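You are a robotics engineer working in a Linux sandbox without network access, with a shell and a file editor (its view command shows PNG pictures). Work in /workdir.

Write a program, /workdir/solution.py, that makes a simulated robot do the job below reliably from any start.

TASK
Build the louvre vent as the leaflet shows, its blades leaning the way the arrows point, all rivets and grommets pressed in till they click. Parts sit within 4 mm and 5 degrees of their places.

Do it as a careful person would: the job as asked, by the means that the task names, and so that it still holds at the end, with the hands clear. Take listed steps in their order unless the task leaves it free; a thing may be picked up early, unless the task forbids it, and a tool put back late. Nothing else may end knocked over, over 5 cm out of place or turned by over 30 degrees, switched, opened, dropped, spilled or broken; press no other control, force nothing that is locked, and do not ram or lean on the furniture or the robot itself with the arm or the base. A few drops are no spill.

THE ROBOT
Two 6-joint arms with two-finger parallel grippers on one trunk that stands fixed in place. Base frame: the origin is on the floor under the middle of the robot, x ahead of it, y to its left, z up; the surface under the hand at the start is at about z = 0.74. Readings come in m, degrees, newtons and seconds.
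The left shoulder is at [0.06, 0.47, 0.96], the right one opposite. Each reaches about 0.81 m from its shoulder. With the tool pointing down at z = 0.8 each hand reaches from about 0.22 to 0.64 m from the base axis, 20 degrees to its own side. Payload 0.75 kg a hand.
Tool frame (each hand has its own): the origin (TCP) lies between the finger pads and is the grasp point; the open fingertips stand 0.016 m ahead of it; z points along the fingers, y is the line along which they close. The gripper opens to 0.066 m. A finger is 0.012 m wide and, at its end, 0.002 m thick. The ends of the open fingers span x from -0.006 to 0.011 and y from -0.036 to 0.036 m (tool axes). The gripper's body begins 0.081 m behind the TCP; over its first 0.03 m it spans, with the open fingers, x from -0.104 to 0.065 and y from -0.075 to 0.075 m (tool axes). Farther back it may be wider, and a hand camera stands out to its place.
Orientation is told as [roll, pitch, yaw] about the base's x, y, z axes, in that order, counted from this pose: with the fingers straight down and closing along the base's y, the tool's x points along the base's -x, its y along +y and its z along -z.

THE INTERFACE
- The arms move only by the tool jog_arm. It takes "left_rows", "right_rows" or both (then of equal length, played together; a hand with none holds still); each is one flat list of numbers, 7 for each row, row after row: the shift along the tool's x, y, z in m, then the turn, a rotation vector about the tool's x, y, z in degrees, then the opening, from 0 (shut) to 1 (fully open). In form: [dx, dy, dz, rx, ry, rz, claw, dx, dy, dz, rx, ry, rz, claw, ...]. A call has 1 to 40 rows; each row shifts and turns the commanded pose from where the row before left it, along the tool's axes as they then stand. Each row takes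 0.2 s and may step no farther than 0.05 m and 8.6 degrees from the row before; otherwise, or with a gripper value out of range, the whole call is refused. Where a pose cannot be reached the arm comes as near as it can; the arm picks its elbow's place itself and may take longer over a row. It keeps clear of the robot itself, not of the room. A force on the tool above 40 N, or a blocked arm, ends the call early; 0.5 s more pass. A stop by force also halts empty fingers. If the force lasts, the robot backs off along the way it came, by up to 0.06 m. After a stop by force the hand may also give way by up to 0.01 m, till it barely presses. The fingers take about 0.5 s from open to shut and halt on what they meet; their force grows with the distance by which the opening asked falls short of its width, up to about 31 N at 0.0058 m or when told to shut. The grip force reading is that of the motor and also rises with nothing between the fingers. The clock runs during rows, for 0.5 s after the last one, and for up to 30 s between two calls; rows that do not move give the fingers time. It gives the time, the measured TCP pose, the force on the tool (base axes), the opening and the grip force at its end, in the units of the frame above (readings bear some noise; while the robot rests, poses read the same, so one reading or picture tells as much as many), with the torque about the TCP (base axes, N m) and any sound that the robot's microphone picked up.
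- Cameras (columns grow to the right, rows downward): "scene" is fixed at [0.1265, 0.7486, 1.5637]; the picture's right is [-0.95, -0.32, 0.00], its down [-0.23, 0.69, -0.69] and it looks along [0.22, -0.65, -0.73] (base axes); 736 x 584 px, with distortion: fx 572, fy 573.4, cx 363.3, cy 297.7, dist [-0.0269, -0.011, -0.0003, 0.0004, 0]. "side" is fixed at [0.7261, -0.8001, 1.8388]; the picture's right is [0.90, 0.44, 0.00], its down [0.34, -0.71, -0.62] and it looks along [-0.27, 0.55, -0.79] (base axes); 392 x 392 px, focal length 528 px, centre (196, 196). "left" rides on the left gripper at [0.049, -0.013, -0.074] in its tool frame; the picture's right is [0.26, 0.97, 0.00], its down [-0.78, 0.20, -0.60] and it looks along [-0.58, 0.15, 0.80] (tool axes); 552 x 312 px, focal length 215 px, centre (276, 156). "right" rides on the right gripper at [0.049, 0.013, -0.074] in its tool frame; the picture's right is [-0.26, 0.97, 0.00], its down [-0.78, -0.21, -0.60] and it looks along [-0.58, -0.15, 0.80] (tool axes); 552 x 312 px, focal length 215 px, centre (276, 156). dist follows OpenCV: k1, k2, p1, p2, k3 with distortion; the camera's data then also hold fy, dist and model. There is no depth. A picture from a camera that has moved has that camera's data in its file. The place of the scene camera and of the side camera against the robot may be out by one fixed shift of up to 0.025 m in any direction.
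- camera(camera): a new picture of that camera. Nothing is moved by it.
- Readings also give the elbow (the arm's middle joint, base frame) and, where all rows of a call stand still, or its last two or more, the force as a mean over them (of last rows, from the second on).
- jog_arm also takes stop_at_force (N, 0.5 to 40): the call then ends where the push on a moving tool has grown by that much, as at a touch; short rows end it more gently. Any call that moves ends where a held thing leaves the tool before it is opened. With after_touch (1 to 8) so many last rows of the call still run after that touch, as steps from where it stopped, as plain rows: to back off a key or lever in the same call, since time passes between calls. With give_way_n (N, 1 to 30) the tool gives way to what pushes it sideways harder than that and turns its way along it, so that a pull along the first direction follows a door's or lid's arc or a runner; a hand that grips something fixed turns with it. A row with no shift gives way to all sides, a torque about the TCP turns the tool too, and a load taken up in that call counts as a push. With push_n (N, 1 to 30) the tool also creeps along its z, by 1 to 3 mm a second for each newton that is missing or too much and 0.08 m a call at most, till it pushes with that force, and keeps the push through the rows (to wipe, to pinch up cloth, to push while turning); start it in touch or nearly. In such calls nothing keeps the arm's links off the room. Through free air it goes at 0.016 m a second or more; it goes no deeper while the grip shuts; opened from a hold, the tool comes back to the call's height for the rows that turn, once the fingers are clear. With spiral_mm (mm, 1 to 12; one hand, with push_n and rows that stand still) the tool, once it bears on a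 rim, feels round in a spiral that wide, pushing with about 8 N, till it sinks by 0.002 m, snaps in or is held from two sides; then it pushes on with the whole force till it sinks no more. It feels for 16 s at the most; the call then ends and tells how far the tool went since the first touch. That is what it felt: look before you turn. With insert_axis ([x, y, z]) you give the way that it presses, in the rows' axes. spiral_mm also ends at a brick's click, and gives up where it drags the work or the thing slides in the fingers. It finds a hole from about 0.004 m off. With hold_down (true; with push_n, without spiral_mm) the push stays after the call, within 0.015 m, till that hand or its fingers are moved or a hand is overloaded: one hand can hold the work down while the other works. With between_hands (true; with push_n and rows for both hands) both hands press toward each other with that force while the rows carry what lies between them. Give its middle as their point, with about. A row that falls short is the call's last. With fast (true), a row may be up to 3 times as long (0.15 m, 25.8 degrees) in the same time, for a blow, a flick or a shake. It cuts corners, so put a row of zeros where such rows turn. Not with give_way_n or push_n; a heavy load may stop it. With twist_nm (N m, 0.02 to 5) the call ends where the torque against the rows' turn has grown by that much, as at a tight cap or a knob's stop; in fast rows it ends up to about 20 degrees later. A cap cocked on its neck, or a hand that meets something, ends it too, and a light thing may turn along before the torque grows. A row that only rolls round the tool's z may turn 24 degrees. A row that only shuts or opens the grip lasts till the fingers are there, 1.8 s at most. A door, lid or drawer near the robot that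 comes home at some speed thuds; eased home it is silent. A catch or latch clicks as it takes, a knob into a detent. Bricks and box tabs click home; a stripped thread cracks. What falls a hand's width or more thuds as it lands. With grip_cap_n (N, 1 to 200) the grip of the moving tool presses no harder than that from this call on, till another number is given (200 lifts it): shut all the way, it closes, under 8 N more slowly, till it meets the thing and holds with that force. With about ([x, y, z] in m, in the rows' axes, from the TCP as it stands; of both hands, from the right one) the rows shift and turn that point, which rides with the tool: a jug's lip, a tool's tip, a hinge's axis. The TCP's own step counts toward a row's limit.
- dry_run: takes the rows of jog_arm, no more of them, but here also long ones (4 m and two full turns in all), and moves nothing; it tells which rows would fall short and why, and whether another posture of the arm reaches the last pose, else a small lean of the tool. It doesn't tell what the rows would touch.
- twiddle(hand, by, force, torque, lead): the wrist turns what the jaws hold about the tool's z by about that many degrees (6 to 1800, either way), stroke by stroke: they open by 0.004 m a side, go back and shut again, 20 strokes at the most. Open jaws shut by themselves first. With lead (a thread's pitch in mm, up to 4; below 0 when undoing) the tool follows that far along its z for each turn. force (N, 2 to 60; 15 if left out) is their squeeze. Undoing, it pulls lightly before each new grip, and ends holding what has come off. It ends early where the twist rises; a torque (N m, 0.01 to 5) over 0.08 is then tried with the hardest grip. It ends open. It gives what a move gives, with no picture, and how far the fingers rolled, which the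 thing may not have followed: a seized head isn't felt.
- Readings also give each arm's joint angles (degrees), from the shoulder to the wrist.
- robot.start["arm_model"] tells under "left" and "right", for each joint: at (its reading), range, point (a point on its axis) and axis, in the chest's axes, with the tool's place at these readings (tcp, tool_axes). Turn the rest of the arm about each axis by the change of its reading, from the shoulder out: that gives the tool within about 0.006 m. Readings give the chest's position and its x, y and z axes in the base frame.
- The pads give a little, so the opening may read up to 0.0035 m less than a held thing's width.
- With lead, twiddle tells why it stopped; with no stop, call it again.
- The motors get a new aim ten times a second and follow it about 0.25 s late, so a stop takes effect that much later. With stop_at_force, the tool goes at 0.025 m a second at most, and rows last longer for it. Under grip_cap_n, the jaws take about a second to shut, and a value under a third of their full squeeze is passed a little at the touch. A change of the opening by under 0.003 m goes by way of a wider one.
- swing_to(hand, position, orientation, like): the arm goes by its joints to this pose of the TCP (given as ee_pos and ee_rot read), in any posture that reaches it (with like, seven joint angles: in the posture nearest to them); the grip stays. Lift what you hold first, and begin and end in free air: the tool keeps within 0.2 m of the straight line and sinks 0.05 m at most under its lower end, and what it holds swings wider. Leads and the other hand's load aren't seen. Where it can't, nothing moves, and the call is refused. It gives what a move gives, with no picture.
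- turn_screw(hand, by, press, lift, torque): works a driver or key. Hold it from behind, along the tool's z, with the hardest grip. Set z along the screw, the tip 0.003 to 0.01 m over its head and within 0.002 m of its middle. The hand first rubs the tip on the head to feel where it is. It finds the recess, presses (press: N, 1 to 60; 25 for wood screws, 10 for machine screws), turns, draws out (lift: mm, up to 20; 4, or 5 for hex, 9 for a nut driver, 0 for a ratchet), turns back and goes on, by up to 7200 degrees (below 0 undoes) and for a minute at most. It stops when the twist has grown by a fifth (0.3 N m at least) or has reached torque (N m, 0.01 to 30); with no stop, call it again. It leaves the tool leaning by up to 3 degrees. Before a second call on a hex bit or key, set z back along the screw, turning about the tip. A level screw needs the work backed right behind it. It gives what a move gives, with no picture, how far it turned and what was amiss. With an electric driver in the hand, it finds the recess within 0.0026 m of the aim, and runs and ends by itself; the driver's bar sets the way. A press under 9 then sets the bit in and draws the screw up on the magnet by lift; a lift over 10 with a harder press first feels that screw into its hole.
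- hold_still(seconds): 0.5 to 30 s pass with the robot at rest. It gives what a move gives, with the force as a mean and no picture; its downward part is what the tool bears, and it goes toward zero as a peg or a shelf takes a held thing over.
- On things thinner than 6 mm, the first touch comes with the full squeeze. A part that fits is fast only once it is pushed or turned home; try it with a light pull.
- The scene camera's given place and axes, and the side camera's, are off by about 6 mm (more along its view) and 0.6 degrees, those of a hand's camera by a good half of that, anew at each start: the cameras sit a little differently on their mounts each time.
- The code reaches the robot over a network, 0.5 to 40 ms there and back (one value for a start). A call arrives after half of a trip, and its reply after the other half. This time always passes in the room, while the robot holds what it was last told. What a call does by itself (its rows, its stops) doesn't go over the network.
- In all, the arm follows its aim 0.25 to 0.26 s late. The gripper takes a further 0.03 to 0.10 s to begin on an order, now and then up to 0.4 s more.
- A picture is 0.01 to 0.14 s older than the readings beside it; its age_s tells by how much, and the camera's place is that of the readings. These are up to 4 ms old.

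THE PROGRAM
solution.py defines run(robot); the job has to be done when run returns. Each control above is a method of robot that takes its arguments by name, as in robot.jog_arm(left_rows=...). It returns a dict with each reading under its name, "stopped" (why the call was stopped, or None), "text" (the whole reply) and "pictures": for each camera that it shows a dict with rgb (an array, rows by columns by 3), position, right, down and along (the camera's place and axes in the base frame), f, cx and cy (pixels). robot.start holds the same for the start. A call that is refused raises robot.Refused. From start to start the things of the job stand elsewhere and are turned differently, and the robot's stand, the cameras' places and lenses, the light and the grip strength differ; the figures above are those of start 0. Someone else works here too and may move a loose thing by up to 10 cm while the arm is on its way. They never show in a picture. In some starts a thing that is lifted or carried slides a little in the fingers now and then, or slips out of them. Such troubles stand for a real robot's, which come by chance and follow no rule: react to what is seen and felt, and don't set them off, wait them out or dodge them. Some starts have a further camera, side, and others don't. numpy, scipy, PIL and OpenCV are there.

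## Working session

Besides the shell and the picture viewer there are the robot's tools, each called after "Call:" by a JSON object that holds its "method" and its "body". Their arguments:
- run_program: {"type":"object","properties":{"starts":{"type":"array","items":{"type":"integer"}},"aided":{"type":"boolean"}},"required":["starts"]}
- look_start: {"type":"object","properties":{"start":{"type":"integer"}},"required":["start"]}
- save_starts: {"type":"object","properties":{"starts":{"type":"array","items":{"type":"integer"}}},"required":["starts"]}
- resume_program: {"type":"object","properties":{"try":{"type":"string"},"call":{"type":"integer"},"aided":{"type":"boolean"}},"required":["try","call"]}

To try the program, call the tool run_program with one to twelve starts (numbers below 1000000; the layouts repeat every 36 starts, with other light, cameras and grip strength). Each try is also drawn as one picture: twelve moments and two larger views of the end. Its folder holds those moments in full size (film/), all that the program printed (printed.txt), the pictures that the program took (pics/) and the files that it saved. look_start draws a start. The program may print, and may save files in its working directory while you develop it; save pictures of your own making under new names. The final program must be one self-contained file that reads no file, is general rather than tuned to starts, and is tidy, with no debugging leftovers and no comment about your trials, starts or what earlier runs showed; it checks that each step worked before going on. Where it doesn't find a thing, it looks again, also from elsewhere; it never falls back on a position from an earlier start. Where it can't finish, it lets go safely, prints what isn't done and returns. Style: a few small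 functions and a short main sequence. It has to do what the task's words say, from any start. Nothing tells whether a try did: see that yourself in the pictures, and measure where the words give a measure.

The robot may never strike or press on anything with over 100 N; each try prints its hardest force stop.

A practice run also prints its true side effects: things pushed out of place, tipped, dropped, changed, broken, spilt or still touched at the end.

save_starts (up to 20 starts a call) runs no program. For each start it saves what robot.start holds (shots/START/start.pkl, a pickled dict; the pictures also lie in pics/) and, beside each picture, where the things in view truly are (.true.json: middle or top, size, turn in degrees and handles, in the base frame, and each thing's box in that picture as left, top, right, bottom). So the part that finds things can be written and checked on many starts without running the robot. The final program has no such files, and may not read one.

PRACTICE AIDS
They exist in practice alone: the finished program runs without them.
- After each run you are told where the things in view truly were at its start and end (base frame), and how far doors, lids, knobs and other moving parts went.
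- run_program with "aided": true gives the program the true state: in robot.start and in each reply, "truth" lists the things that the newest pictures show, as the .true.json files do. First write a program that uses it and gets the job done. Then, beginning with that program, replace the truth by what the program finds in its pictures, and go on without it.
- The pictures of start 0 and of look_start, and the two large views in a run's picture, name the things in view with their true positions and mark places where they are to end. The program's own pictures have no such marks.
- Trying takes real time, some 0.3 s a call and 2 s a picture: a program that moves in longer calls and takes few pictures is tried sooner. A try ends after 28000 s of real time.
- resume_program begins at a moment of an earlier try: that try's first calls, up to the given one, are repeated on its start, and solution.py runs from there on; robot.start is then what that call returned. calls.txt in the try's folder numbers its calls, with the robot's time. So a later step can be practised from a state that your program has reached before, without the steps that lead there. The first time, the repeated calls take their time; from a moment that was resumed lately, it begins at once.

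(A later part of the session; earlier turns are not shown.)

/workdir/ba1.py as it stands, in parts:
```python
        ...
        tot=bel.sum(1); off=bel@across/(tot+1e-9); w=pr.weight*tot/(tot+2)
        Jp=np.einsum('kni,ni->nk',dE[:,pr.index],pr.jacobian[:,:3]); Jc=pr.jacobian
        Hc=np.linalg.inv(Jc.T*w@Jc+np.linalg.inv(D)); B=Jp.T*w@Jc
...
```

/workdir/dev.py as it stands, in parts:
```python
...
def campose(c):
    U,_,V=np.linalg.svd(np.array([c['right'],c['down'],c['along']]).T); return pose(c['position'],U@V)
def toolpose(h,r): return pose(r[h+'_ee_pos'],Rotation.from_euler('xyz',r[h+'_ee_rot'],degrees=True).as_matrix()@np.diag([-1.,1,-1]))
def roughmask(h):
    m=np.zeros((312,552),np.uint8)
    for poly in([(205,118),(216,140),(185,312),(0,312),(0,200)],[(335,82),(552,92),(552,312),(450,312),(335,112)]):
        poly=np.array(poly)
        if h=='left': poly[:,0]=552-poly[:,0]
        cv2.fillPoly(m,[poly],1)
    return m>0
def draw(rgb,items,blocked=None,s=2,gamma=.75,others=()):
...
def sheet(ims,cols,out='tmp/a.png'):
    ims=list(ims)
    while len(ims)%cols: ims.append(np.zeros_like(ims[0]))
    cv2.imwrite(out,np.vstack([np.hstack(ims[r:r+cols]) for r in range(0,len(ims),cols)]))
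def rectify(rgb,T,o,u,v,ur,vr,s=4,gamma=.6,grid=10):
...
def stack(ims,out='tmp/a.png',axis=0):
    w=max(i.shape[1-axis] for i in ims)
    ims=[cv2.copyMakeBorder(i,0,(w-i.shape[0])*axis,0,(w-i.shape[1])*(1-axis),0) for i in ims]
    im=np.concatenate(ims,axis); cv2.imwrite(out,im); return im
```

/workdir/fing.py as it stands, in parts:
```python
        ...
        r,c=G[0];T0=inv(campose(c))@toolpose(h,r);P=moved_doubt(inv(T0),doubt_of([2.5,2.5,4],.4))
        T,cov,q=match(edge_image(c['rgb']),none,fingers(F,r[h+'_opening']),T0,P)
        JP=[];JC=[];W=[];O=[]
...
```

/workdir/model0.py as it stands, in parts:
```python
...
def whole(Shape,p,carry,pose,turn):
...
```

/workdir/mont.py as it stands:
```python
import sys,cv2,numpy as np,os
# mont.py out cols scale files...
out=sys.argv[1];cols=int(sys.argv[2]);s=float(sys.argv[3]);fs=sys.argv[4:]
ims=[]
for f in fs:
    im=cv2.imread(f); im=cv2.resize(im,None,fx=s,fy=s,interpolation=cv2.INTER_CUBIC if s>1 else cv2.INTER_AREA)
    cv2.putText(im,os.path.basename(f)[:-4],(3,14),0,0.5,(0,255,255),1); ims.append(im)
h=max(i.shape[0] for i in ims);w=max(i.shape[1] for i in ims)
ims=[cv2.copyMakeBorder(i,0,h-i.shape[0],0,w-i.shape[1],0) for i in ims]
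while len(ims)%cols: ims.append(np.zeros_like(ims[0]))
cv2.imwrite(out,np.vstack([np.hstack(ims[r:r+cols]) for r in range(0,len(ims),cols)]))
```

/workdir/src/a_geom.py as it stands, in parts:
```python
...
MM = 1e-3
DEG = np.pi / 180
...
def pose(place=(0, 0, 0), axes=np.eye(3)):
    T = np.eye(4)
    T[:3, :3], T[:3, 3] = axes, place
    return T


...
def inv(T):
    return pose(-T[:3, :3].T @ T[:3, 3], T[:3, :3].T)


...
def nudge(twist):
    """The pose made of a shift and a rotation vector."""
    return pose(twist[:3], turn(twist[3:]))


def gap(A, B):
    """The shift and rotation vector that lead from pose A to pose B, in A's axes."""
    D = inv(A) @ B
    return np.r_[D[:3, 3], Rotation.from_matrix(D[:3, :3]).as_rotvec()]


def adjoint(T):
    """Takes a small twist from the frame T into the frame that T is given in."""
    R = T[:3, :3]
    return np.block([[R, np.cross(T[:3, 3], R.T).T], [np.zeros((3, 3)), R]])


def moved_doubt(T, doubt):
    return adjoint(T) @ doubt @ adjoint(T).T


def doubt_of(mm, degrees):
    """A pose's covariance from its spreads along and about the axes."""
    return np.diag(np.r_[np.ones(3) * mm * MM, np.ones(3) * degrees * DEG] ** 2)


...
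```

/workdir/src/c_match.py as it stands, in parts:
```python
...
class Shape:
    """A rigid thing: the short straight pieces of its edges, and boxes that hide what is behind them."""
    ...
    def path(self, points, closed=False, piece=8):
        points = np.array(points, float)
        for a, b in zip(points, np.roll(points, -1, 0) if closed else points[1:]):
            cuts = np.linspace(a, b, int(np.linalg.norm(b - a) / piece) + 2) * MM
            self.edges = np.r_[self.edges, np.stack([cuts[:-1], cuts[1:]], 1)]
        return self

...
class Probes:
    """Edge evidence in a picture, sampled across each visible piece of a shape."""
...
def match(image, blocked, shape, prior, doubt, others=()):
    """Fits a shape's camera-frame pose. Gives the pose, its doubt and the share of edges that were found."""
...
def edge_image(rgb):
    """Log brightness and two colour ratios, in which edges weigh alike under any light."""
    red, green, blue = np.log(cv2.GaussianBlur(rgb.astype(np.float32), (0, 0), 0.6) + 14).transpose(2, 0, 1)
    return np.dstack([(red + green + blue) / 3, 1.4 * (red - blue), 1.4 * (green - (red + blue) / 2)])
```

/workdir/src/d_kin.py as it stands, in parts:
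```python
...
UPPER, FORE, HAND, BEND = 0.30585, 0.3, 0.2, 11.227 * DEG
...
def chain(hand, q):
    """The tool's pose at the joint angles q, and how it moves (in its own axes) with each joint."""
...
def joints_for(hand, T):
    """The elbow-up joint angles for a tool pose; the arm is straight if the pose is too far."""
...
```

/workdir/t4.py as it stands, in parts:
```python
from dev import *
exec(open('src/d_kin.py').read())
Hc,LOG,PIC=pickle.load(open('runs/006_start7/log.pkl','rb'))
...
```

```bash
cd /workdir && export OMP_NUM_THREADS=1 OPENBLAS_NUM_THREADS=1 && cat > t5.py <<'E'
from dev import *
exec(open('src/d_kin.py').read())
import model0
P=pickle.load(open('P.pkl','rb'));P['Fpx']=5000;P['ft']=3
S=model0.whole(Shape,P,carry,pose,turn)
OUT={}
for s in(7,15,18,21):
    Hc,LOG,PIC=pickle.load(open(f'runs/006_start{s}/log.pkl','rb'))
    H=pose(Hc);out=[];ims=[]
    for tag,h,r,c,q in PIC:
        if tag=='finger' and r[h+'_opening']<.06: continue
        C=campose(c);T0=inv(C)@H;Tt=toolpose(h,r)
        D=moved_doubt(inv(H)@Tt,doubt_of(6,2.5))
        T,cov,ql=match(edge_image(c['rgb']),roughmask(h),S,T0,D)
        Ct=H@inv(T);e=gap(Tt,Ct@inv(C)@Tt)
        out.append((tag,h,r,C,Ct,moved_doubt(T,cov),ql,q))
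        if s==7 or ql<.5: print(s,tag[:4],h[0],np.round(joints_for(h,Tt)/DEG),np.r_[e[:3]*1e3,e[3:]/DEG].round(1),round(ql,2))
        ims.append(draw(c['rgb'],[(S,T)],roughmask(h),s=1))
    OUT[s]=out
    if s==7: sheet(ims[:15],3)
pickle.dump(OUT,open('loc6.pkl','wb'))
E
python3 t5.py
```

```text
7 fing l [28. 24. 73.  7. 98. 29.] [-2.7  0.9  6.1  1.2  1.9 -2.1] 0.67
7 fing r [28. 22. 72.  7. 99. 29.] [-7.6  2.1  2.1  0.5  1.   1.1] 0.71
7 view l [ 46.  15. 101.  -4.  60. -28.] [-0.1  1.   5.3  1.4 -0.2 -3.1] 0.64
7 view r [30. 30. 74. 12. 64. 15.] [-5.6  1.7  2.8 -0.1  1.   1. ] 0.71
7 back l [ 46.  13. 101.  -4.  60. -28.] [ 0.   0.8  5.   1.3 -0.2 -3.1] 0.64
7 back r [30. 30. 75. 12. 63. 15.] [-5.8  1.7  2.8 -0.1  1.1  1. ] 0.71
7 view l [  34.   42.   57.   -3.   79. -122.] [ 0.6  0.9  6.2 -0.3 -1.8 -2.7] 0.69
7 view r [ 35.  11. 108.  -6.  33. -62.] [-5.4  1.5  2.7 -1.5  0.6  1. ] 0.68
7 view l [  31.   42.   59.    2.   72. -102.] [ 1.6  1.8  5.9  0.4 -1.7 -2.9] 0.67
7 view r [ 26.  42.  56.  11.  74. -60.] [-5.6  2.2  3.5 -1.3  1.   1.1] 0.69
7 view l [ 35.  42.  65.  -4.  73. -96.] [ 0.9  0.8  6.2  0.4 -1.7 -2.9] 0.68
7 view r [ 35.   8. 114.  31.  39. -26.] [-5.9  3.   2.8 -0.9  1.   0.9] 0.7
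7 back l [ 35.  40.  64.  -4.  73. -96.] [ 1.   1.1  6.3  0.4 -1.7 -2.9] 0.68
7 back r [ 35.   6. 115.  31.  39. -25.] [-6.1  3.1  2.3 -0.9  1.1  1. ] 0.7
7 view l [42. 21. 90. -4. 65. 12.] [ 1.5  4.2  6.2  1.8  0.7 -3. ] 0.68
7 view r [ 37.  21.  85.   1.  68. -16.] [-6.4  2.   2.4 -0.6  1.2  1.1] 0.69
7 view l [ 34.  18.  96.   9.  44. -40.] [ 2.5  4.7  5.   1.1 -0.6 -3.7] 0.65
7 view r [ 38.  20. 103. -26.  42.   6.] [-6.2  1.7  3.5 -0.1  0.8  1. ] 0.7
7 view l [ 37.  23.  87.   5.  63. -47.] [ 1.   2.9  4.8  1.5 -0.7 -3.1] 0.64
7 view r [ 40.  21.  93.  -2.  61. -65.] [-5.   3.2  1.6 -1.1  0.5  1.1] 0.71
7 back l [ 37.  23.  86.   5.  64. -48.] [ 0.8  3.   5.   1.5 -0.7 -3.1] 0.64
7 back r [ 40.  21.  92.  -2.  62. -65.] [-5.1  3.1  1.9 -1.1  0.5  1. ] 0.7
7 view l [ 38.  26.  75.  -1.  75. -91.] [ 0.4  1.7  5.6  0.5 -1.7 -2.8] 0.67
7 view r [  38.   28.   78.  -15.   58. -123.] [-5.4  4.2  3.4 -0.9 -0.4  1.1] 0.7
7 view l [ 38.  18. 107.   6.  34. -72.] [ 2.7  2.8  4.3  0.7 -0.6 -3.7] 0.65
7 view r [ 40.  27.  91. -23.  44. -47.] [-5.   1.4  2.9 -1.4  0.8  0.9] 0.69
7 view l [ 43.   9. 107.   9.  56.  26.] [ 0.1  3.5  4.6  1.2  1.  -3.1] 0.66
7 view r [ 45.  11. 104.   0.  63. -80.] [-4.5  3.1  1.6 -1.2 -0.   1. ] 0.67
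7 back l [ 43.   8. 106.  10.  56.  26.] [-0.5  3.   4.3  1.2  1.  -3.1] 0.67
7 back r [ 45.   9. 105.   0.  64. -80.] [-4.3  3.   1.4 -1.2 -0.   1. ] 0.68
7 view l [ 41.  12. 115.  -1.  22. -89.] [ 3.8  1.   4.8  0.5 -0.5 -3.9] 0.66
7 view r [ 40.  17. 103. -20.  31. -74.] [-4.6  2.9  3.5 -1.3  0.1  1. ] 0.7
7 view l [ 35.  36.  58.  -0.  86. -24.] [ 0.5  4.5  6.3  2.2 -0.2 -2.3] 0.68
7 view r [ 48.  17. 104. -12.  51.  35.] [-7.   1.4  2.3  0.1  0.8  1.1] 0.72
```

```bash
cd /workdir && export OMP_NUM_THREADS=1 OPENBLAS_NUM_THREADS=1 && cat > t6.py <<'E'
from dev import *
exec(open('src/d_kin.py').read())
OUT=pickle.load(open('loc6.pkl','rb'))
def feats(h,r,C,qc):
    Tt=toolpose(h,r);q=joints_for(h,Tt);T,J=chain(h,q)
    up=T[:3,:3].T@Z
    g=-(J[:3].T@up+J[3:].T@np.cross([-.01,0,-.11],up))  # torque per newton at the gripper's centre
    return Tt,q,J,g
for s in OUT:
  for h in('left','right'):
    D=[o for o in OUT[s] if o[1]==h]
    for mode in(0,1,2):
        A=[];b=[]
        for tag,_,r,C,Ct,cov,ql,qc in D:
            Tt,q,J,g=feats(h,r,C,qc);M=inv(Tt)@C
            e=gap(Tt,Ct@inv(M))
            cols=[J,adjoint(M)]
            if mode>=1: cols+=[J[:,1:3]*g[1:3],J[:,3:5]*g[3:5]*3]
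            if mode>=2: cols+=[J[:,3:6]*np.tanh(g[3:6]/.003)*.5,J*np.tanh((qc-q)/.002)*.3]
            A.append(np.hstack(cols));b.append(e)
        A=np.concatenate(A);b=np.concatenate(b);w=np.tile([1/.5e-3]*3+[1/.002]*3,len(D))
        pr=np.r_[[1/.03]*6,[1/.003]*3,[1/.007]*3,[1/.03]*(A.shape[1]-12)]
        x=np.linalg.solve(A.T*w**2@A+np.diag(pr**2),A.T*w**2@b);res=(b-A@x).reshape(-1,6)
        print(s,h[0],mode,'q',(x[:6]/DEG).round(1),'m',np.r_[x[6:9]*1e3,x[9:12]/DEG].round(1),'rms',np.r_[res[:,:3].std(0)*1e3,res[:,3:].std(0)/DEG],(x[12:]/DEG).round(1))
E
python3 t6.py
```

```text
7 l 0 q [-0.8  0.5 -0.1  1.8  0.1  1.4] m [ 2.4 -0.4  2.   0.   0.  -0.1] rms [0.56 0.73 0.55 0.2  0.19 0.11] []
7 l 1 q [-0.8  0.8 -0.2  1.8 -0.   1.4] m [ 2.4  0.2  1.   0.1  0.  -0.1] rms [0.59 0.71 0.56 0.2  0.15 0.11] [-0.4  0.5 -1.2 -2.3]
7 l 2 q [-0.8  0.6 -0.1  1.8 -0.   1.4] m [ 2.5  0.3  0.8  0.1  0.  -0.1] rms [0.56 0.77 0.49 0.19 0.13 0.09] [-0.7  0.3 -0.9 -2.2 -0.  -0.1 -0.3  0.  -1.1 -0.1  0.1 -0.  -0.1]
7 r 0 q [-0.1  0.7 -0.9 -0.1  1.2  1. ] m [3.7 3.9 3.7 0.1 0.3 0.2] rms [0.67 0.66 0.4  0.2  0.19 0.06] []
7 r 1 q [-0.1  0.5 -0.5 -0.1  1.2  1. ] m [3.6 3.8 3.8 0.1 0.3 0.2] rms [0.69 0.64 0.39 0.2  0.19 0.07] [ 0.3 -1.1  0.5  0.4]
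7 r 2 q [-0.1  0.3 -0.4 -0.   1.2  1. ] m [3.7 3.7 4.  0.1 0.3 0.2] rms [0.72 0.64 0.38 0.18 0.18 0.06] [ 0.4 -1.7  0.6  1.4  0.  -0.2  0.2 -0.  -0.7 -0.1 -0.1  0.1 -0.1]
15 l 0 q [-0.7  0.1  0.   2.2 -0.3  1.5] m [-2.6  0.8  4.6 -0.2 -0.1 -0.1] rms [0.71 0.88 0.85 0.29 0.15 0.1 ] []
15 l 1 q [-0.7 -0.  -0.5  2.2 -0.2  1.5] m [-2.6  1.1  4.3 -0.1 -0.1 -0.1] rms [0.72 0.86 0.83 0.27 0.11 0.1 ] [ 0.2  1.8 -1.8 -2.1]
15 l 2 q [-0.7 -0.  -0.   2.2 -0.2  1.5] m [-2.7  1.1  4.3 -0.2 -0.1 -0.1] rms [0.68 0.91 0.75 0.26 0.1  0.09] [ 0.2  0.2 -2.8 -2.3  0.1  0.  -0.2  0.1  0.  -0.3  0.2 -0.   0.1]
15 r 0 q [-0.2  0.1  0.1  0.3 -0.2  1.6] m [-1.8  1.7  2.2  0.2 -0.2 -0. ] rms [0.21 0.35 0.43 0.08 0.1  0.07] []
15 r 1 q [-0.2 -0.1  0.4  0.3 -0.2  1.6] m [-1.7  1.5  2.3  0.2 -0.2 -0. ] rms [0.22 0.36 0.39 0.08 0.1  0.07] [ 0.4 -1.   0.1 -0.1]
15 r 2 q [-0.2 -0.1  0.5  0.3 -0.2  1.6] m [-1.7  1.6  2.3  0.2 -0.2 -0. ] rms [0.22 0.35 0.39 0.08 0.1  0.05] [ 0.4 -1.1 -0.5 -0.7  0.1  0.1 -0.2 -0.   0.  -0.1  0.1 -0.1  0. ]
18 l 0 q [ 2.2 -0.4  0.9 -5.2 -2.2  1.4] m [-1.6 -1.  -1.2  0.  -0.1 -0.1] rms [1.34 1.37 1.05 0.33 0.45 0.22] []
18 l 1 q [ 2.2 -0.3  0.3 -5.2 -2.2  1.4] m [-1.6 -1.  -1.1  0.  -0.1 -0.2] rms [1.31 1.36 1.09 0.33 0.45 0.22] [-0.1  2.1 -0.3 -0.6]
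18 l 2 q [ 2.2  0.1  0.8 -5.2 -2.3  1.3] m [-1.4 -0.5 -1.8  0.1 -0.  -0.1] rms [1.28 1.42 0.91 0.29 0.41 0.2 ] [-0.8  0.8  1.8 -1.7 -0.5  0.2 -0.4 -0.4  0.1  0.  -0.3  0.5 -0.3]
18 r 0 q [ 0.   0.7 -0.8 -0.5  1.1 -2.2] m [-0.1 -2.9  2.2 -0.3 -0.1 -0.2] rms [0.72 0.53 0.48 0.14 0.19 0.08] []
18 r 1 q [ 0.1  0.9 -0.4 -0.5  1.1 -2.1] m [-0.1 -3.   2.3 -0.3 -0.1 -0.2] rms [0.69 0.49 0.47 0.15 0.18 0.09] [-0.4 -1.6  0.7  0.7]
18 r 2 q [ 0.   0.8 -0.3 -0.5  1.1 -2.1] m [-0.  -2.9  2.1 -0.3 -0.1 -0.2] rms [0.64 0.42 0.45 0.14 0.18 0.1 ] [-0.3 -1.9  0.3  0.8 -0.1 -0.1  0.1 -0.1 -0.1  0.1 -0.2 -0.1  0. ]
21 l 0 q [-0.5 -0.4  0.9  1.8 -1.7 -1.2] m [-2.1  1.9 -2.  -0.3  0.2  0.3] rms [0.99 0.77 0.63 0.17 0.22 0.12] []
21 l 1 q [-0.5 -0.8  0.9  1.8 -1.6 -1.2] m [-2.   1.7 -1.7 -0.3  0.3  0.3] rms [0.95 0.75 0.58 0.18 0.22 0.11] [ 0.8  0.1  0.4 -0.4]
21 l 2 q [-0.5 -0.7  0.8  1.8 -1.7 -1.2] m [-2.   1.9 -1.9 -0.3  0.2  0.3] rms [0.91 0.73 0.58 0.18 0.21 0.11] [ 0.7  0.5  1.2 -0.7 -0.1  0.  -0.3  0.  -0.  -0.   0.1 -0.1  0. ]
21 r 0 q [ 0.4  0.1  0.4 -1.1 -0.9 -0.4] m [-1.8 -0.3 -1.4 -0.1  0.4  0.3] rms [0.46 0.47 0.43 0.13 0.21 0.07] []
21 r 1 q [ 0.4  0.   0.4 -1.1 -0.9 -0.4] m [-1.8 -0.3 -1.4 -0.1  0.4  0.3] rms [0.46 0.49 0.45 0.13 0.2  0.07] [ 0.1  0.2 -0.5 -0.3]
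21 r 2 q [ 0.4  0.1  0.4 -1.1 -0.9 -0.4] m [-1.9 -0.2 -1.6 -0.1  0.4  0.3] rms [0.49 0.43 0.45 0.12 0.19 0.06] [ 0.   0.2 -0.4 -1.1 -0.1  0.1  0.2  0.1 -0.1  0.   0.1  0.  -0. ]
```

```bash
cd /workdir && export OMP_NUM_THREADS=1 OPENBLAS_NUM_THREADS=1 && cat > t7.py <<'E'
from dev import *
exec(open('src/d_kin.py').read())
for s in(7,15,18,21):
  Hc,LOG,PIC=pickle.load(open(f'runs/006_start{s}/log.pkl','rb'))
  for i,h in enumerate(('left','right')):
    rows=[];prev=None
    for tag,qs,r in LOG:
        T=toolpose(h,r);q=joints_for(h,T);J=chain(h,q)[1];R=T[:3,:3]
        tau=J.T@np.r_[R.T@r[h+'_wrist_force'],R.T@r[h+'_wrist_torque']]
        up=R.T@Z;g=-(J[:3].T@up+J[3:].T@np.cross([-.01,0,-.11],up))
        if prev is not None and tag: rows.append((tau,q-qs[i],g,np.sin(q[1]+BEND),np.sign(qs[i]-prev)*(tag=='view'),q))
        prev=qs[i]
    tau,e,g,su,sg,q=map(np.array,zip(*rows));out=[]
    for j in range(6):
        A=np.c_[tau[:,j],g[:,j],np.ones(len(g))] if j!=1 else np.c_[tau[:,j],g[:,j],su]
        x=np.linalg.lstsq(A,e[:,j],rcond=None)[0]
        m=sg[:,j]!=0;B=np.c_[sg[:,j],g[:,j]][m];y=np.linalg.lstsq(B,e[m,j],rcond=None)[0]
        out.append(f'k{1/x[0]:5.0f} r{(e[:,j]-A@x).std()/DEG:.2f} b{-y[0]/DEG:.2f} g{y[1]/DEG:.1f} r{(e[m,j]-B@y).std()/DEG:.2f}')
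    print(s,h[0],' | '.join(out))
d=pickle.load(open('shots/0/start.pkl','rb'));print([(j['range']) for j in d['arm_model']['left']['joints']] if 'joints' in d['arm_model']['left'] else d['arm_model']['left'])
E
python3 t7.py; python3 mont.py tmp/a.png 3 0.75 shots/{1,6,8,7,26,34}/pics/000_scene.png
```

```text
7 l k  317 r0.21 b0.16 g0.0 r0.09 | k   69 r0.69 b1.08 g2.7 r0.16 | k  224 r0.29 b0.40 g1.6 r0.20 | k  167 r0.20 b0.08 g8.3 r0.09 | k-1018 r0.26 b0.24 g0.3 r0.21 | k   32 r0.21 b0.26 g17.3 r0.10
7 r k 1020 r0.21 b0.11 g-0.0 r0.10 | k  150 r0.94 b1.08 g2.8 r0.10 | k  266 r0.22 b0.38 g1.1 r0.14 | k 4636 r0.24 b0.04 g10.3 r0.17 | k 1028 r0.32 b0.29 g3.6 r0.20 | k   25 r0.35 b0.34 g-14.2 r0.21
15 l k  231 r0.13 b0.13 g-0.0 r0.07 | k   74 r0.78 b1.11 g2.5 r0.14 | k  226 r0.28 b0.38 g1.3 r0.18 | k   68 r0.24 b0.23 g3.7 r0.19 | k 2965 r0.27 b0.23 g3.3 r0.20 | k   65 r0.27 b0.31 g11.3 r0.20
15 r k  217 r0.18 b0.18 g0.0 r0.09 | k -100 r0.99 b1.17 g2.6 r0.19 | k  217 r0.17 b0.58 g1.9 r0.12 | k   62 r0.25 b0.04 g9.1 r0.22 | k-1305 r0.33 b0.37 g-3.5 r0.17 | k   27 r0.30 b0.18 g-43.4 r0.23
18 l k  533 r0.17 b0.08 g-0.0 r0.10 | k  101 r1.02 b1.20 g2.5 r0.60 | k  275 r0.70 b0.71 g1.5 r0.43 | k  556 r0.27 b0.22 g1.6 r0.31 | k -459 r0.39 b0.16 g1.5 r0.41 | k   15 r0.31 b0.34 g18.9 r0.37
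18 r k  405 r0.19 b0.13 g0.0 r0.10 | k  165 r0.98 b1.06 g2.6 r0.23 | k  201 r0.29 b0.48 g1.4 r0.19 | k  438 r0.21 b0.09 g10.0 r0.12 | k-6379 r0.29 b0.23 g3.2 r0.15 | k   15 r0.30 b0.28 g30.0 r0.20
21 l k  168 r0.18 b0.10 g0.0 r0.10 | k  169 r0.98 b1.13 g2.9 r0.23 | k  233 r0.24 b0.37 g0.9 r0.31 | k   56 r0.19 b0.09 g9.0 r0.09 | k 1027 r0.26 b-0.04 g4.8 r0.22 | k   56 r0.27 b0.21 g17.8 r0.20
21 r k  177 r0.23 b0.19 g-0.0 r0.11 | k  -96 r0.86 b1.01 g2.6 r0.21 | k  366 r0.35 b0.39 g1.6 r0.34 | k  332 r0.30 b0.18 g-0.4 r0.18 | k  518 r0.38 b0.35 g-2.2 r0.31 | k -237 r0.34 b0.18 g11.0 r0.26
{'at': [60.22, 15.01, 0.01, 68.78, -0.01, 96.91, 60.14], 'range': [[-175.0, 175.0], [-104.0, 70.0], [0.0, 0.0], [2.0, 178.0], [-175.0, 175.0], [-105.0, 126.0], [-175.0, 175.0]], 'point': [[0.06, 0.47, -0.048], [0.06, 0.47, 0.0], [0.06, 0.47, 0.0], [0.1271, 0.3527, 0.2743], [0.2259, 0.1801, 0.296], [0.2753, 0.0938, 0.3068], [0.2746, 0.0949, 0.2021]], 'axis': [[0.0, 0.0, -1.0], [0.868, 0.4966, 0.0], [0.0, 0.0, 0.0], [0.868, 0.4966, 0.0], [-0.4937, 0.8629, -0.1082], [0.868, 0.4966, 0.0002], [0.0059, -0.0106, 0.9999]], 'slides': [False, False, False, False, False, False, False], 'tcp': [0.2742, 0.0959, 0.1071], 'tool_axes': [[-1.0, 0.0006, 0.0051], [0.0007, 0.9999, 0.0106], [-0.0051, 0.0106, -0.9999]]}
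```

View /workdir/tmp/a.png

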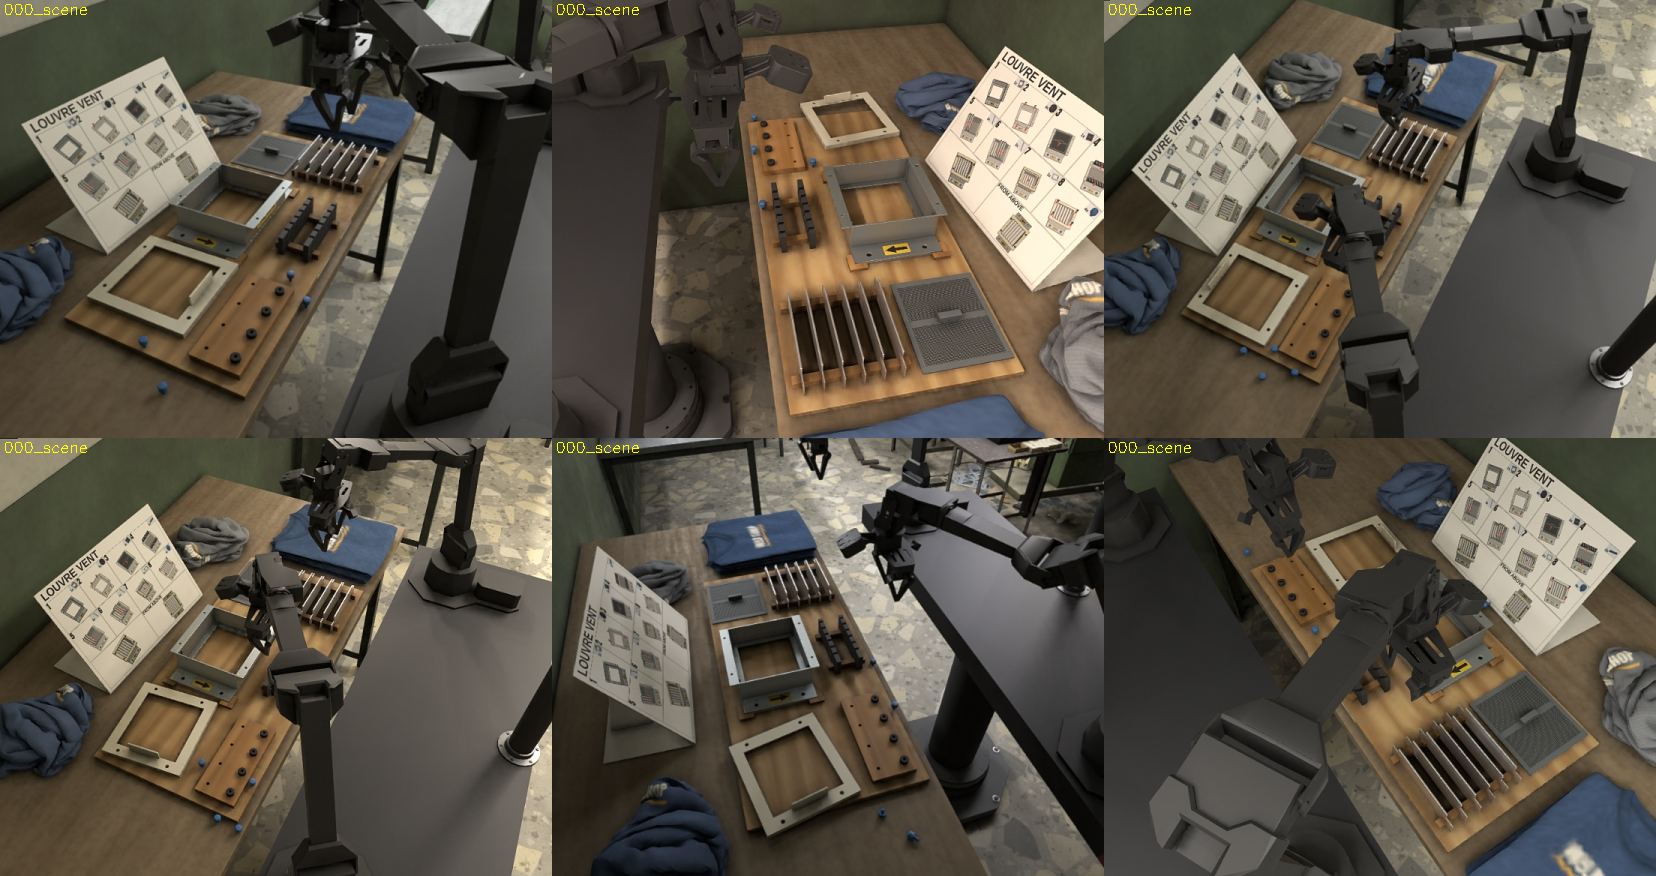

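```bash
cd /workdir && export OMP_NUM_THREADS=1 OPENBLAS_NUM_THREADS=1 && cat > t8.py <<'E'
from dev import *
Hc,LOG,PIC=pickle.load(open('runs/006_start21/log.pkl','rb'))
ims=[]
for tag,h,r,c,q in PIC[:8]:
    if h=='right':
        im=cv2.resize((255*(c['rgb'][:,:,::-1]/255.)**.5).astype(np.uint8),None,fx=1.5,fy=1.5,interpolation=cv2.INTER_CUBIC)
        for x in range(0,552,50):
            for y in range(0,312,50): cv2.circle(im,(int(x*1.5),int(y*1.5)),2,(0,255,0),-1)
        ims.append(im);print(r[h+'_opening'])
sheet(ims,2)
E
python3 t8.py
```

```text
0.0657
0.0399
0.0201
0.008
```

View /workdir/tmp/a.png

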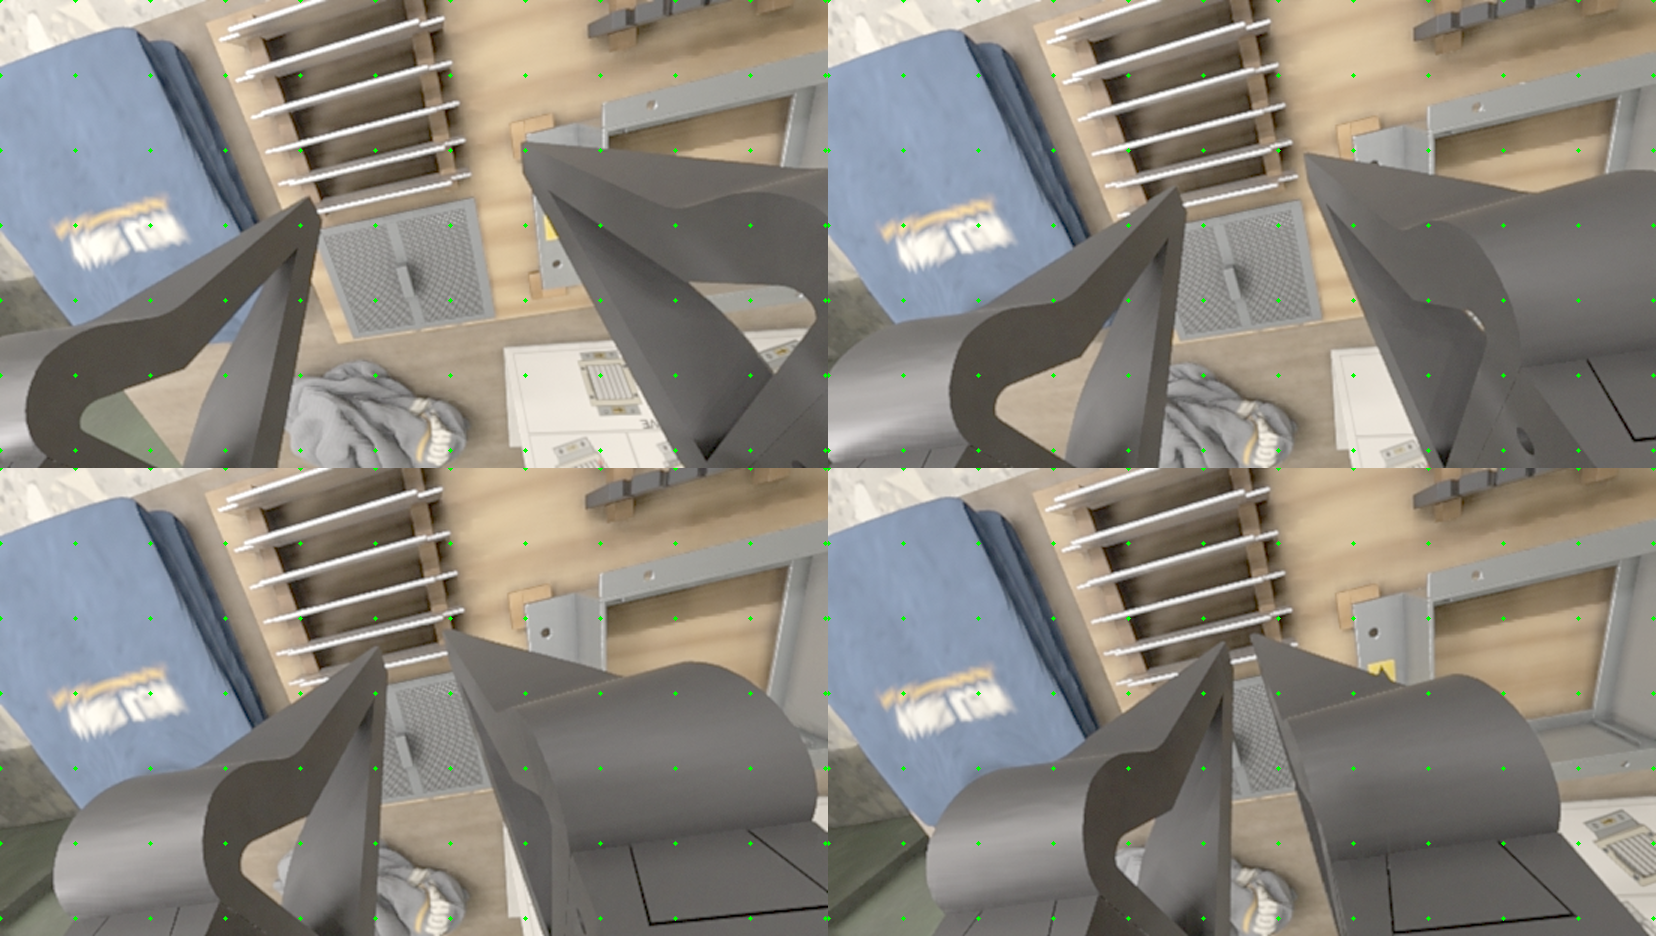

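```bash
cd /workdir && export OMP_NUM_THREADS=1 OPENBLAS_NUM_THREADS=1 && cat > t8.py <<'E'
from dev import *
ims=[]
for s,hh,m in((21,'right',[-1.8,-.3,-1.4,-.1,.4,.3]),(15,'right',[-1.8,1.7,2.2,.2,-.2,0]),(7,'left',[2.4,-.4,2,0,0,-.1])):
  Hc,LOG,PIC=pickle.load(open(f'runs/006_start{s}/log.pkl','rb'))
  tag,h,r,c,q=[p for p in PIC if p[1]==hh][0]
  M=inv(toolpose(h,r))@campose(c)@nudge(np.r_[np.array(m[:3])*MM,np.array(m[3:])*DEG])
  sg=-1 if h=='right' else 1
  ims.append(rectify(c['rgb'],inv(M),(0,sg*r[h+'_opening']*500,0),(1,0,0),(0,0,1),(-30,40),(-60,25),s=7,gamma=.4))
stack(ims,axis=1)
E
python3 t8.py
```

```text
(no output)
```

View /workdir/tmp/a.png

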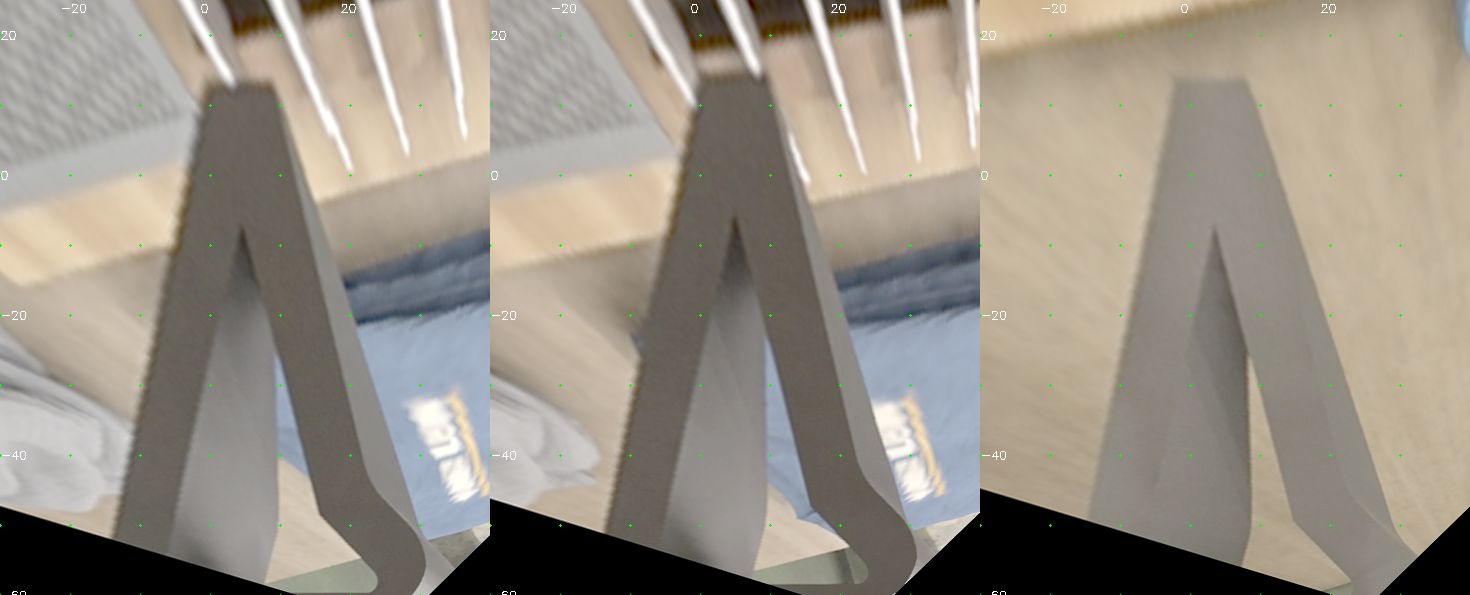

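```bash
cd /workdir && export OMP_NUM_THREADS=1 OPENBLAS_NUM_THREADS=1 && cat > fing.py <<'E'
from dev import *
exec(open('src/d_kin.py').read())
OUT=pickle.load(open('loc6.pkl','rb'))
F=dict(a0=-1.1,a1=9.1,zt=13.7,b0=-9.6,c1=19.1,t0=.5,tb=15.1,h0=4.3,hz=-7.1,h1=-.5,h2=9.6)
def fingers(p,op):
    S=Shape()
    for s in(-1,1):
        y=lambda d:s*(op*500+d)
        S.path([(p['b0'],y(0),-30),(p['a0'],y(0),p['zt']),(p['a1'],y(0),p['zt'])],piece=4).path([(p['a1'],y(p['t0']),p['zt']),(p['c1'],y(p['tb']),-20)],piece=4)
        if op>.06: S.path([(p['h1'],y(0),-30),(p['h0'],y(0),p['hz']),(p['h2'],y(0),-30)],piece=4)
    return S
D=[]
for s in OUT:
  PIC=pickle.load(open(f'runs/006_start{s}/log.pkl','rb'))[2]
  for h in('left','right'):
    A=[];b=[]
    for tag,hh,r,C,Ct,cov,ql,qc in OUT[s]:
        if hh!=h: continue
        Tt=toolpose(h,r);J=chain(h,joints_for(h,Tt))[1];M=inv(Tt)@C
        A.append(np.hstack([J,adjoint(M)]));b.append(gap(Tt,Ct@inv(M)))
    w=np.tile([1/1.2e-3]*3+[1/.004]*3,len(A));A=np.concatenate(A);b=np.concatenate(b)
    Cv=np.linalg.inv(A.T*w**2@A+np.diag(np.r_[[1/.03]*6,[1/.003]*3,[1/.005]*3]**2));x=Cv@(A.T*w**2@b)
    D.append((h,[(p[2],p[3]) for p in PIC[:6] if p[1]==h],M@nudge(x[6:]),Cv[6:,6:],M))
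    print(h,np.r_[M[:3,3]*1e3,Rotation.from_matrix(M[:3,:3]).as_rotvec()].round(4).tolist(),np.sqrt(np.diag(Cv))[6:9]*1e3)
none=np.zeros((312,552),bool);keys=list(F);across=np.arange(-12,13)/2
for it in range(8):
    A=np.eye(len(keys))/2**2;b=np.zeros(len(keys));ims=[];E=[]
    for h,G,M,Cv,M0 in D:
        r,c=G[0];T0=inv(M);P=moved_doubt(M,Cv)
        T,cov,q=match(edge_image(c['rgb']),none,fingers(F,r[h+'_opening']),T0,P)
        Tn,covn,qn=match(edge_image(c['rgb']),none,fingers(F,r[h+'_opening']),inv(M0),moved_doubt(M0,doubt_of(2.5,.3)))
        JP=[];JC=[];W=[];O=[]
        for r,c in G:
            S=fingers(F,r[h+'_opening']);dE=np.array([(fingers({**F,k:F[k]+1e-6},r[h+'_opening']).edges-S.edges).mean(1)/1e-6 for k in keys])
            pr=Probes(edge_image(c['rgb']),none,S,T,[],6);bel=np.exp(pr.evidence-.5*(across/(3 if it<4 else 1.2))**2)*(pr.evidence>0);pk=across[bel.argmax(1)];bel*=abs(across-pk[:,None])<1.1
            tot=bel.sum(1);O.append(bel@across/(tot+1e-9));W.append(pr.weight*tot/(tot+2));JP.append(np.einsum('kni,ni->nk',dE[:,pr.index],pr.jacobian[:,:3]));JC.append(pr.jacobian)
            if it==7: ims.append(draw(c['rgb'],[(S,T)],s=2,gamma=.5)[130:530,280:830])
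        Jp,Jc,w,off=map(np.concatenate,(JP,JC,W,O))
        Hc=np.linalg.inv(Jc.T*w@Jc+np.linalg.inv(P));B=Jp.T*w@Jc
        A+=Jp.T*w@Jp-B@Hc@B.T;b+=Jp.T*w@off-B@Hc@(Jc.T*w@off+np.linalg.inv(P)@gap(T,T0))
        e=gap(T0,T);e2=gap(T,Tn);E.append(np.r_[e[:3]*1e3,e[3:]/DEG,q,e2[:3]*1e3,e2[3:]/DEG,qn,np.sqrt(np.diag(covn))[:3]*1e3])
    for k,x in zip(keys,np.linalg.solve(A,b)):F[k]+=x
print({k:round(float(v),2) for k,v in F.items()});E=np.array(E);print(E);sheet(ims[:9],3)
E
python3 fing.py
```

```text
left [48.6106, -13.1321, -73.5786, -0.5455, -0.4187, 1.2624] [0.44 0.63 0.94]
right [48.7106, 13.1923, -74.1116, -0.4485, -0.5831, 1.7579] [0.45 0.46 0.73]
left [48.756, -12.8525, -73.6204, -0.5442, -0.4191, 1.2634] [0.45 0.56 0.87]
right [48.5953, 12.4699, -74.3912, -0.4467, -0.5817, 1.7586] [0.41 0.52 0.75]
left [48.6668, -12.8494, -73.6069, -0.5444, -0.4176, 1.2634] [0.41 0.46 0.67]
right [48.276, 12.4774, -74.1185, -0.4493, -0.5822, 1.76] [0.43 0.55 0.71]
left [48.6247, -13.3699, -73.2636, -0.5443, -0.4173, 1.2649] [0.42 0.5  0.67]
right [48.8787, 12.6832, -74.2486, -0.4482, -0.5822, 1.7589] [0.41 0.51 0.73]
{'a0': -0.45, 'a1': 9.52, 'zt': 13.73, 'b0': -8.65, 'c1': 16.7, 't0': 0.07, 'tb': 14.0, 'h0': 4.68, 'hz': -6.67, 'h1': -0.35, 'h2': 11.24}
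[[-0.14 -0.91 -1.78 -0.05 -0.02  0.08  0.72 -0.1  -0.01  0.06 -0.47 -0.2  -0.22  0.73  0.11  0.09  0.29]
 [ 0.01  0.95 -0.36  0.05 -0.   -0.19  0.69 -0.05 -0.04  0.22  0.5   0.1   0.19  0.72  0.11  0.09  0.3 ]
 [ 0.03 -0.57 -0.2  -0.06 -0.01 -0.    0.71 -0.16  0.1   0.38 -0.67 -0.14 -0.24  0.74  0.11  0.09  0.29]
 [-0.03  0.44  0.44  0.04 -0.    0.01  0.71 -0.05 -0.03  0.27  0.5   0.12  0.22  0.73  0.11  0.09  0.3 ]
 [-0.78 -1.03  1.37 -0.01  0.   -0.04  0.68 -0.16 -0.07  0.49 -0.27  0.04 -0.24  0.7   0.13  0.1   0.35]
 [-0.09  0.24 -0.02  0.04 -0.01  0.09  0.69 -0.23 -0.14  0.41  0.68 -0.37  0.22  0.72  0.12  0.09  0.3 ]
 [-0.09  0.13 -0.49  0.    0.   -0.2   0.32  0.46 -2.47  1.29 -0.68 -0.09  0.07  0.7   0.13  0.1   0.34]
 [ 0.38  0.53 -0.54  0.04 -0.01 -0.1   0.71  0.06  0.15 -0.38  0.16 -0.31  0.11  0.73  0.12  0.1   0.32]]
```

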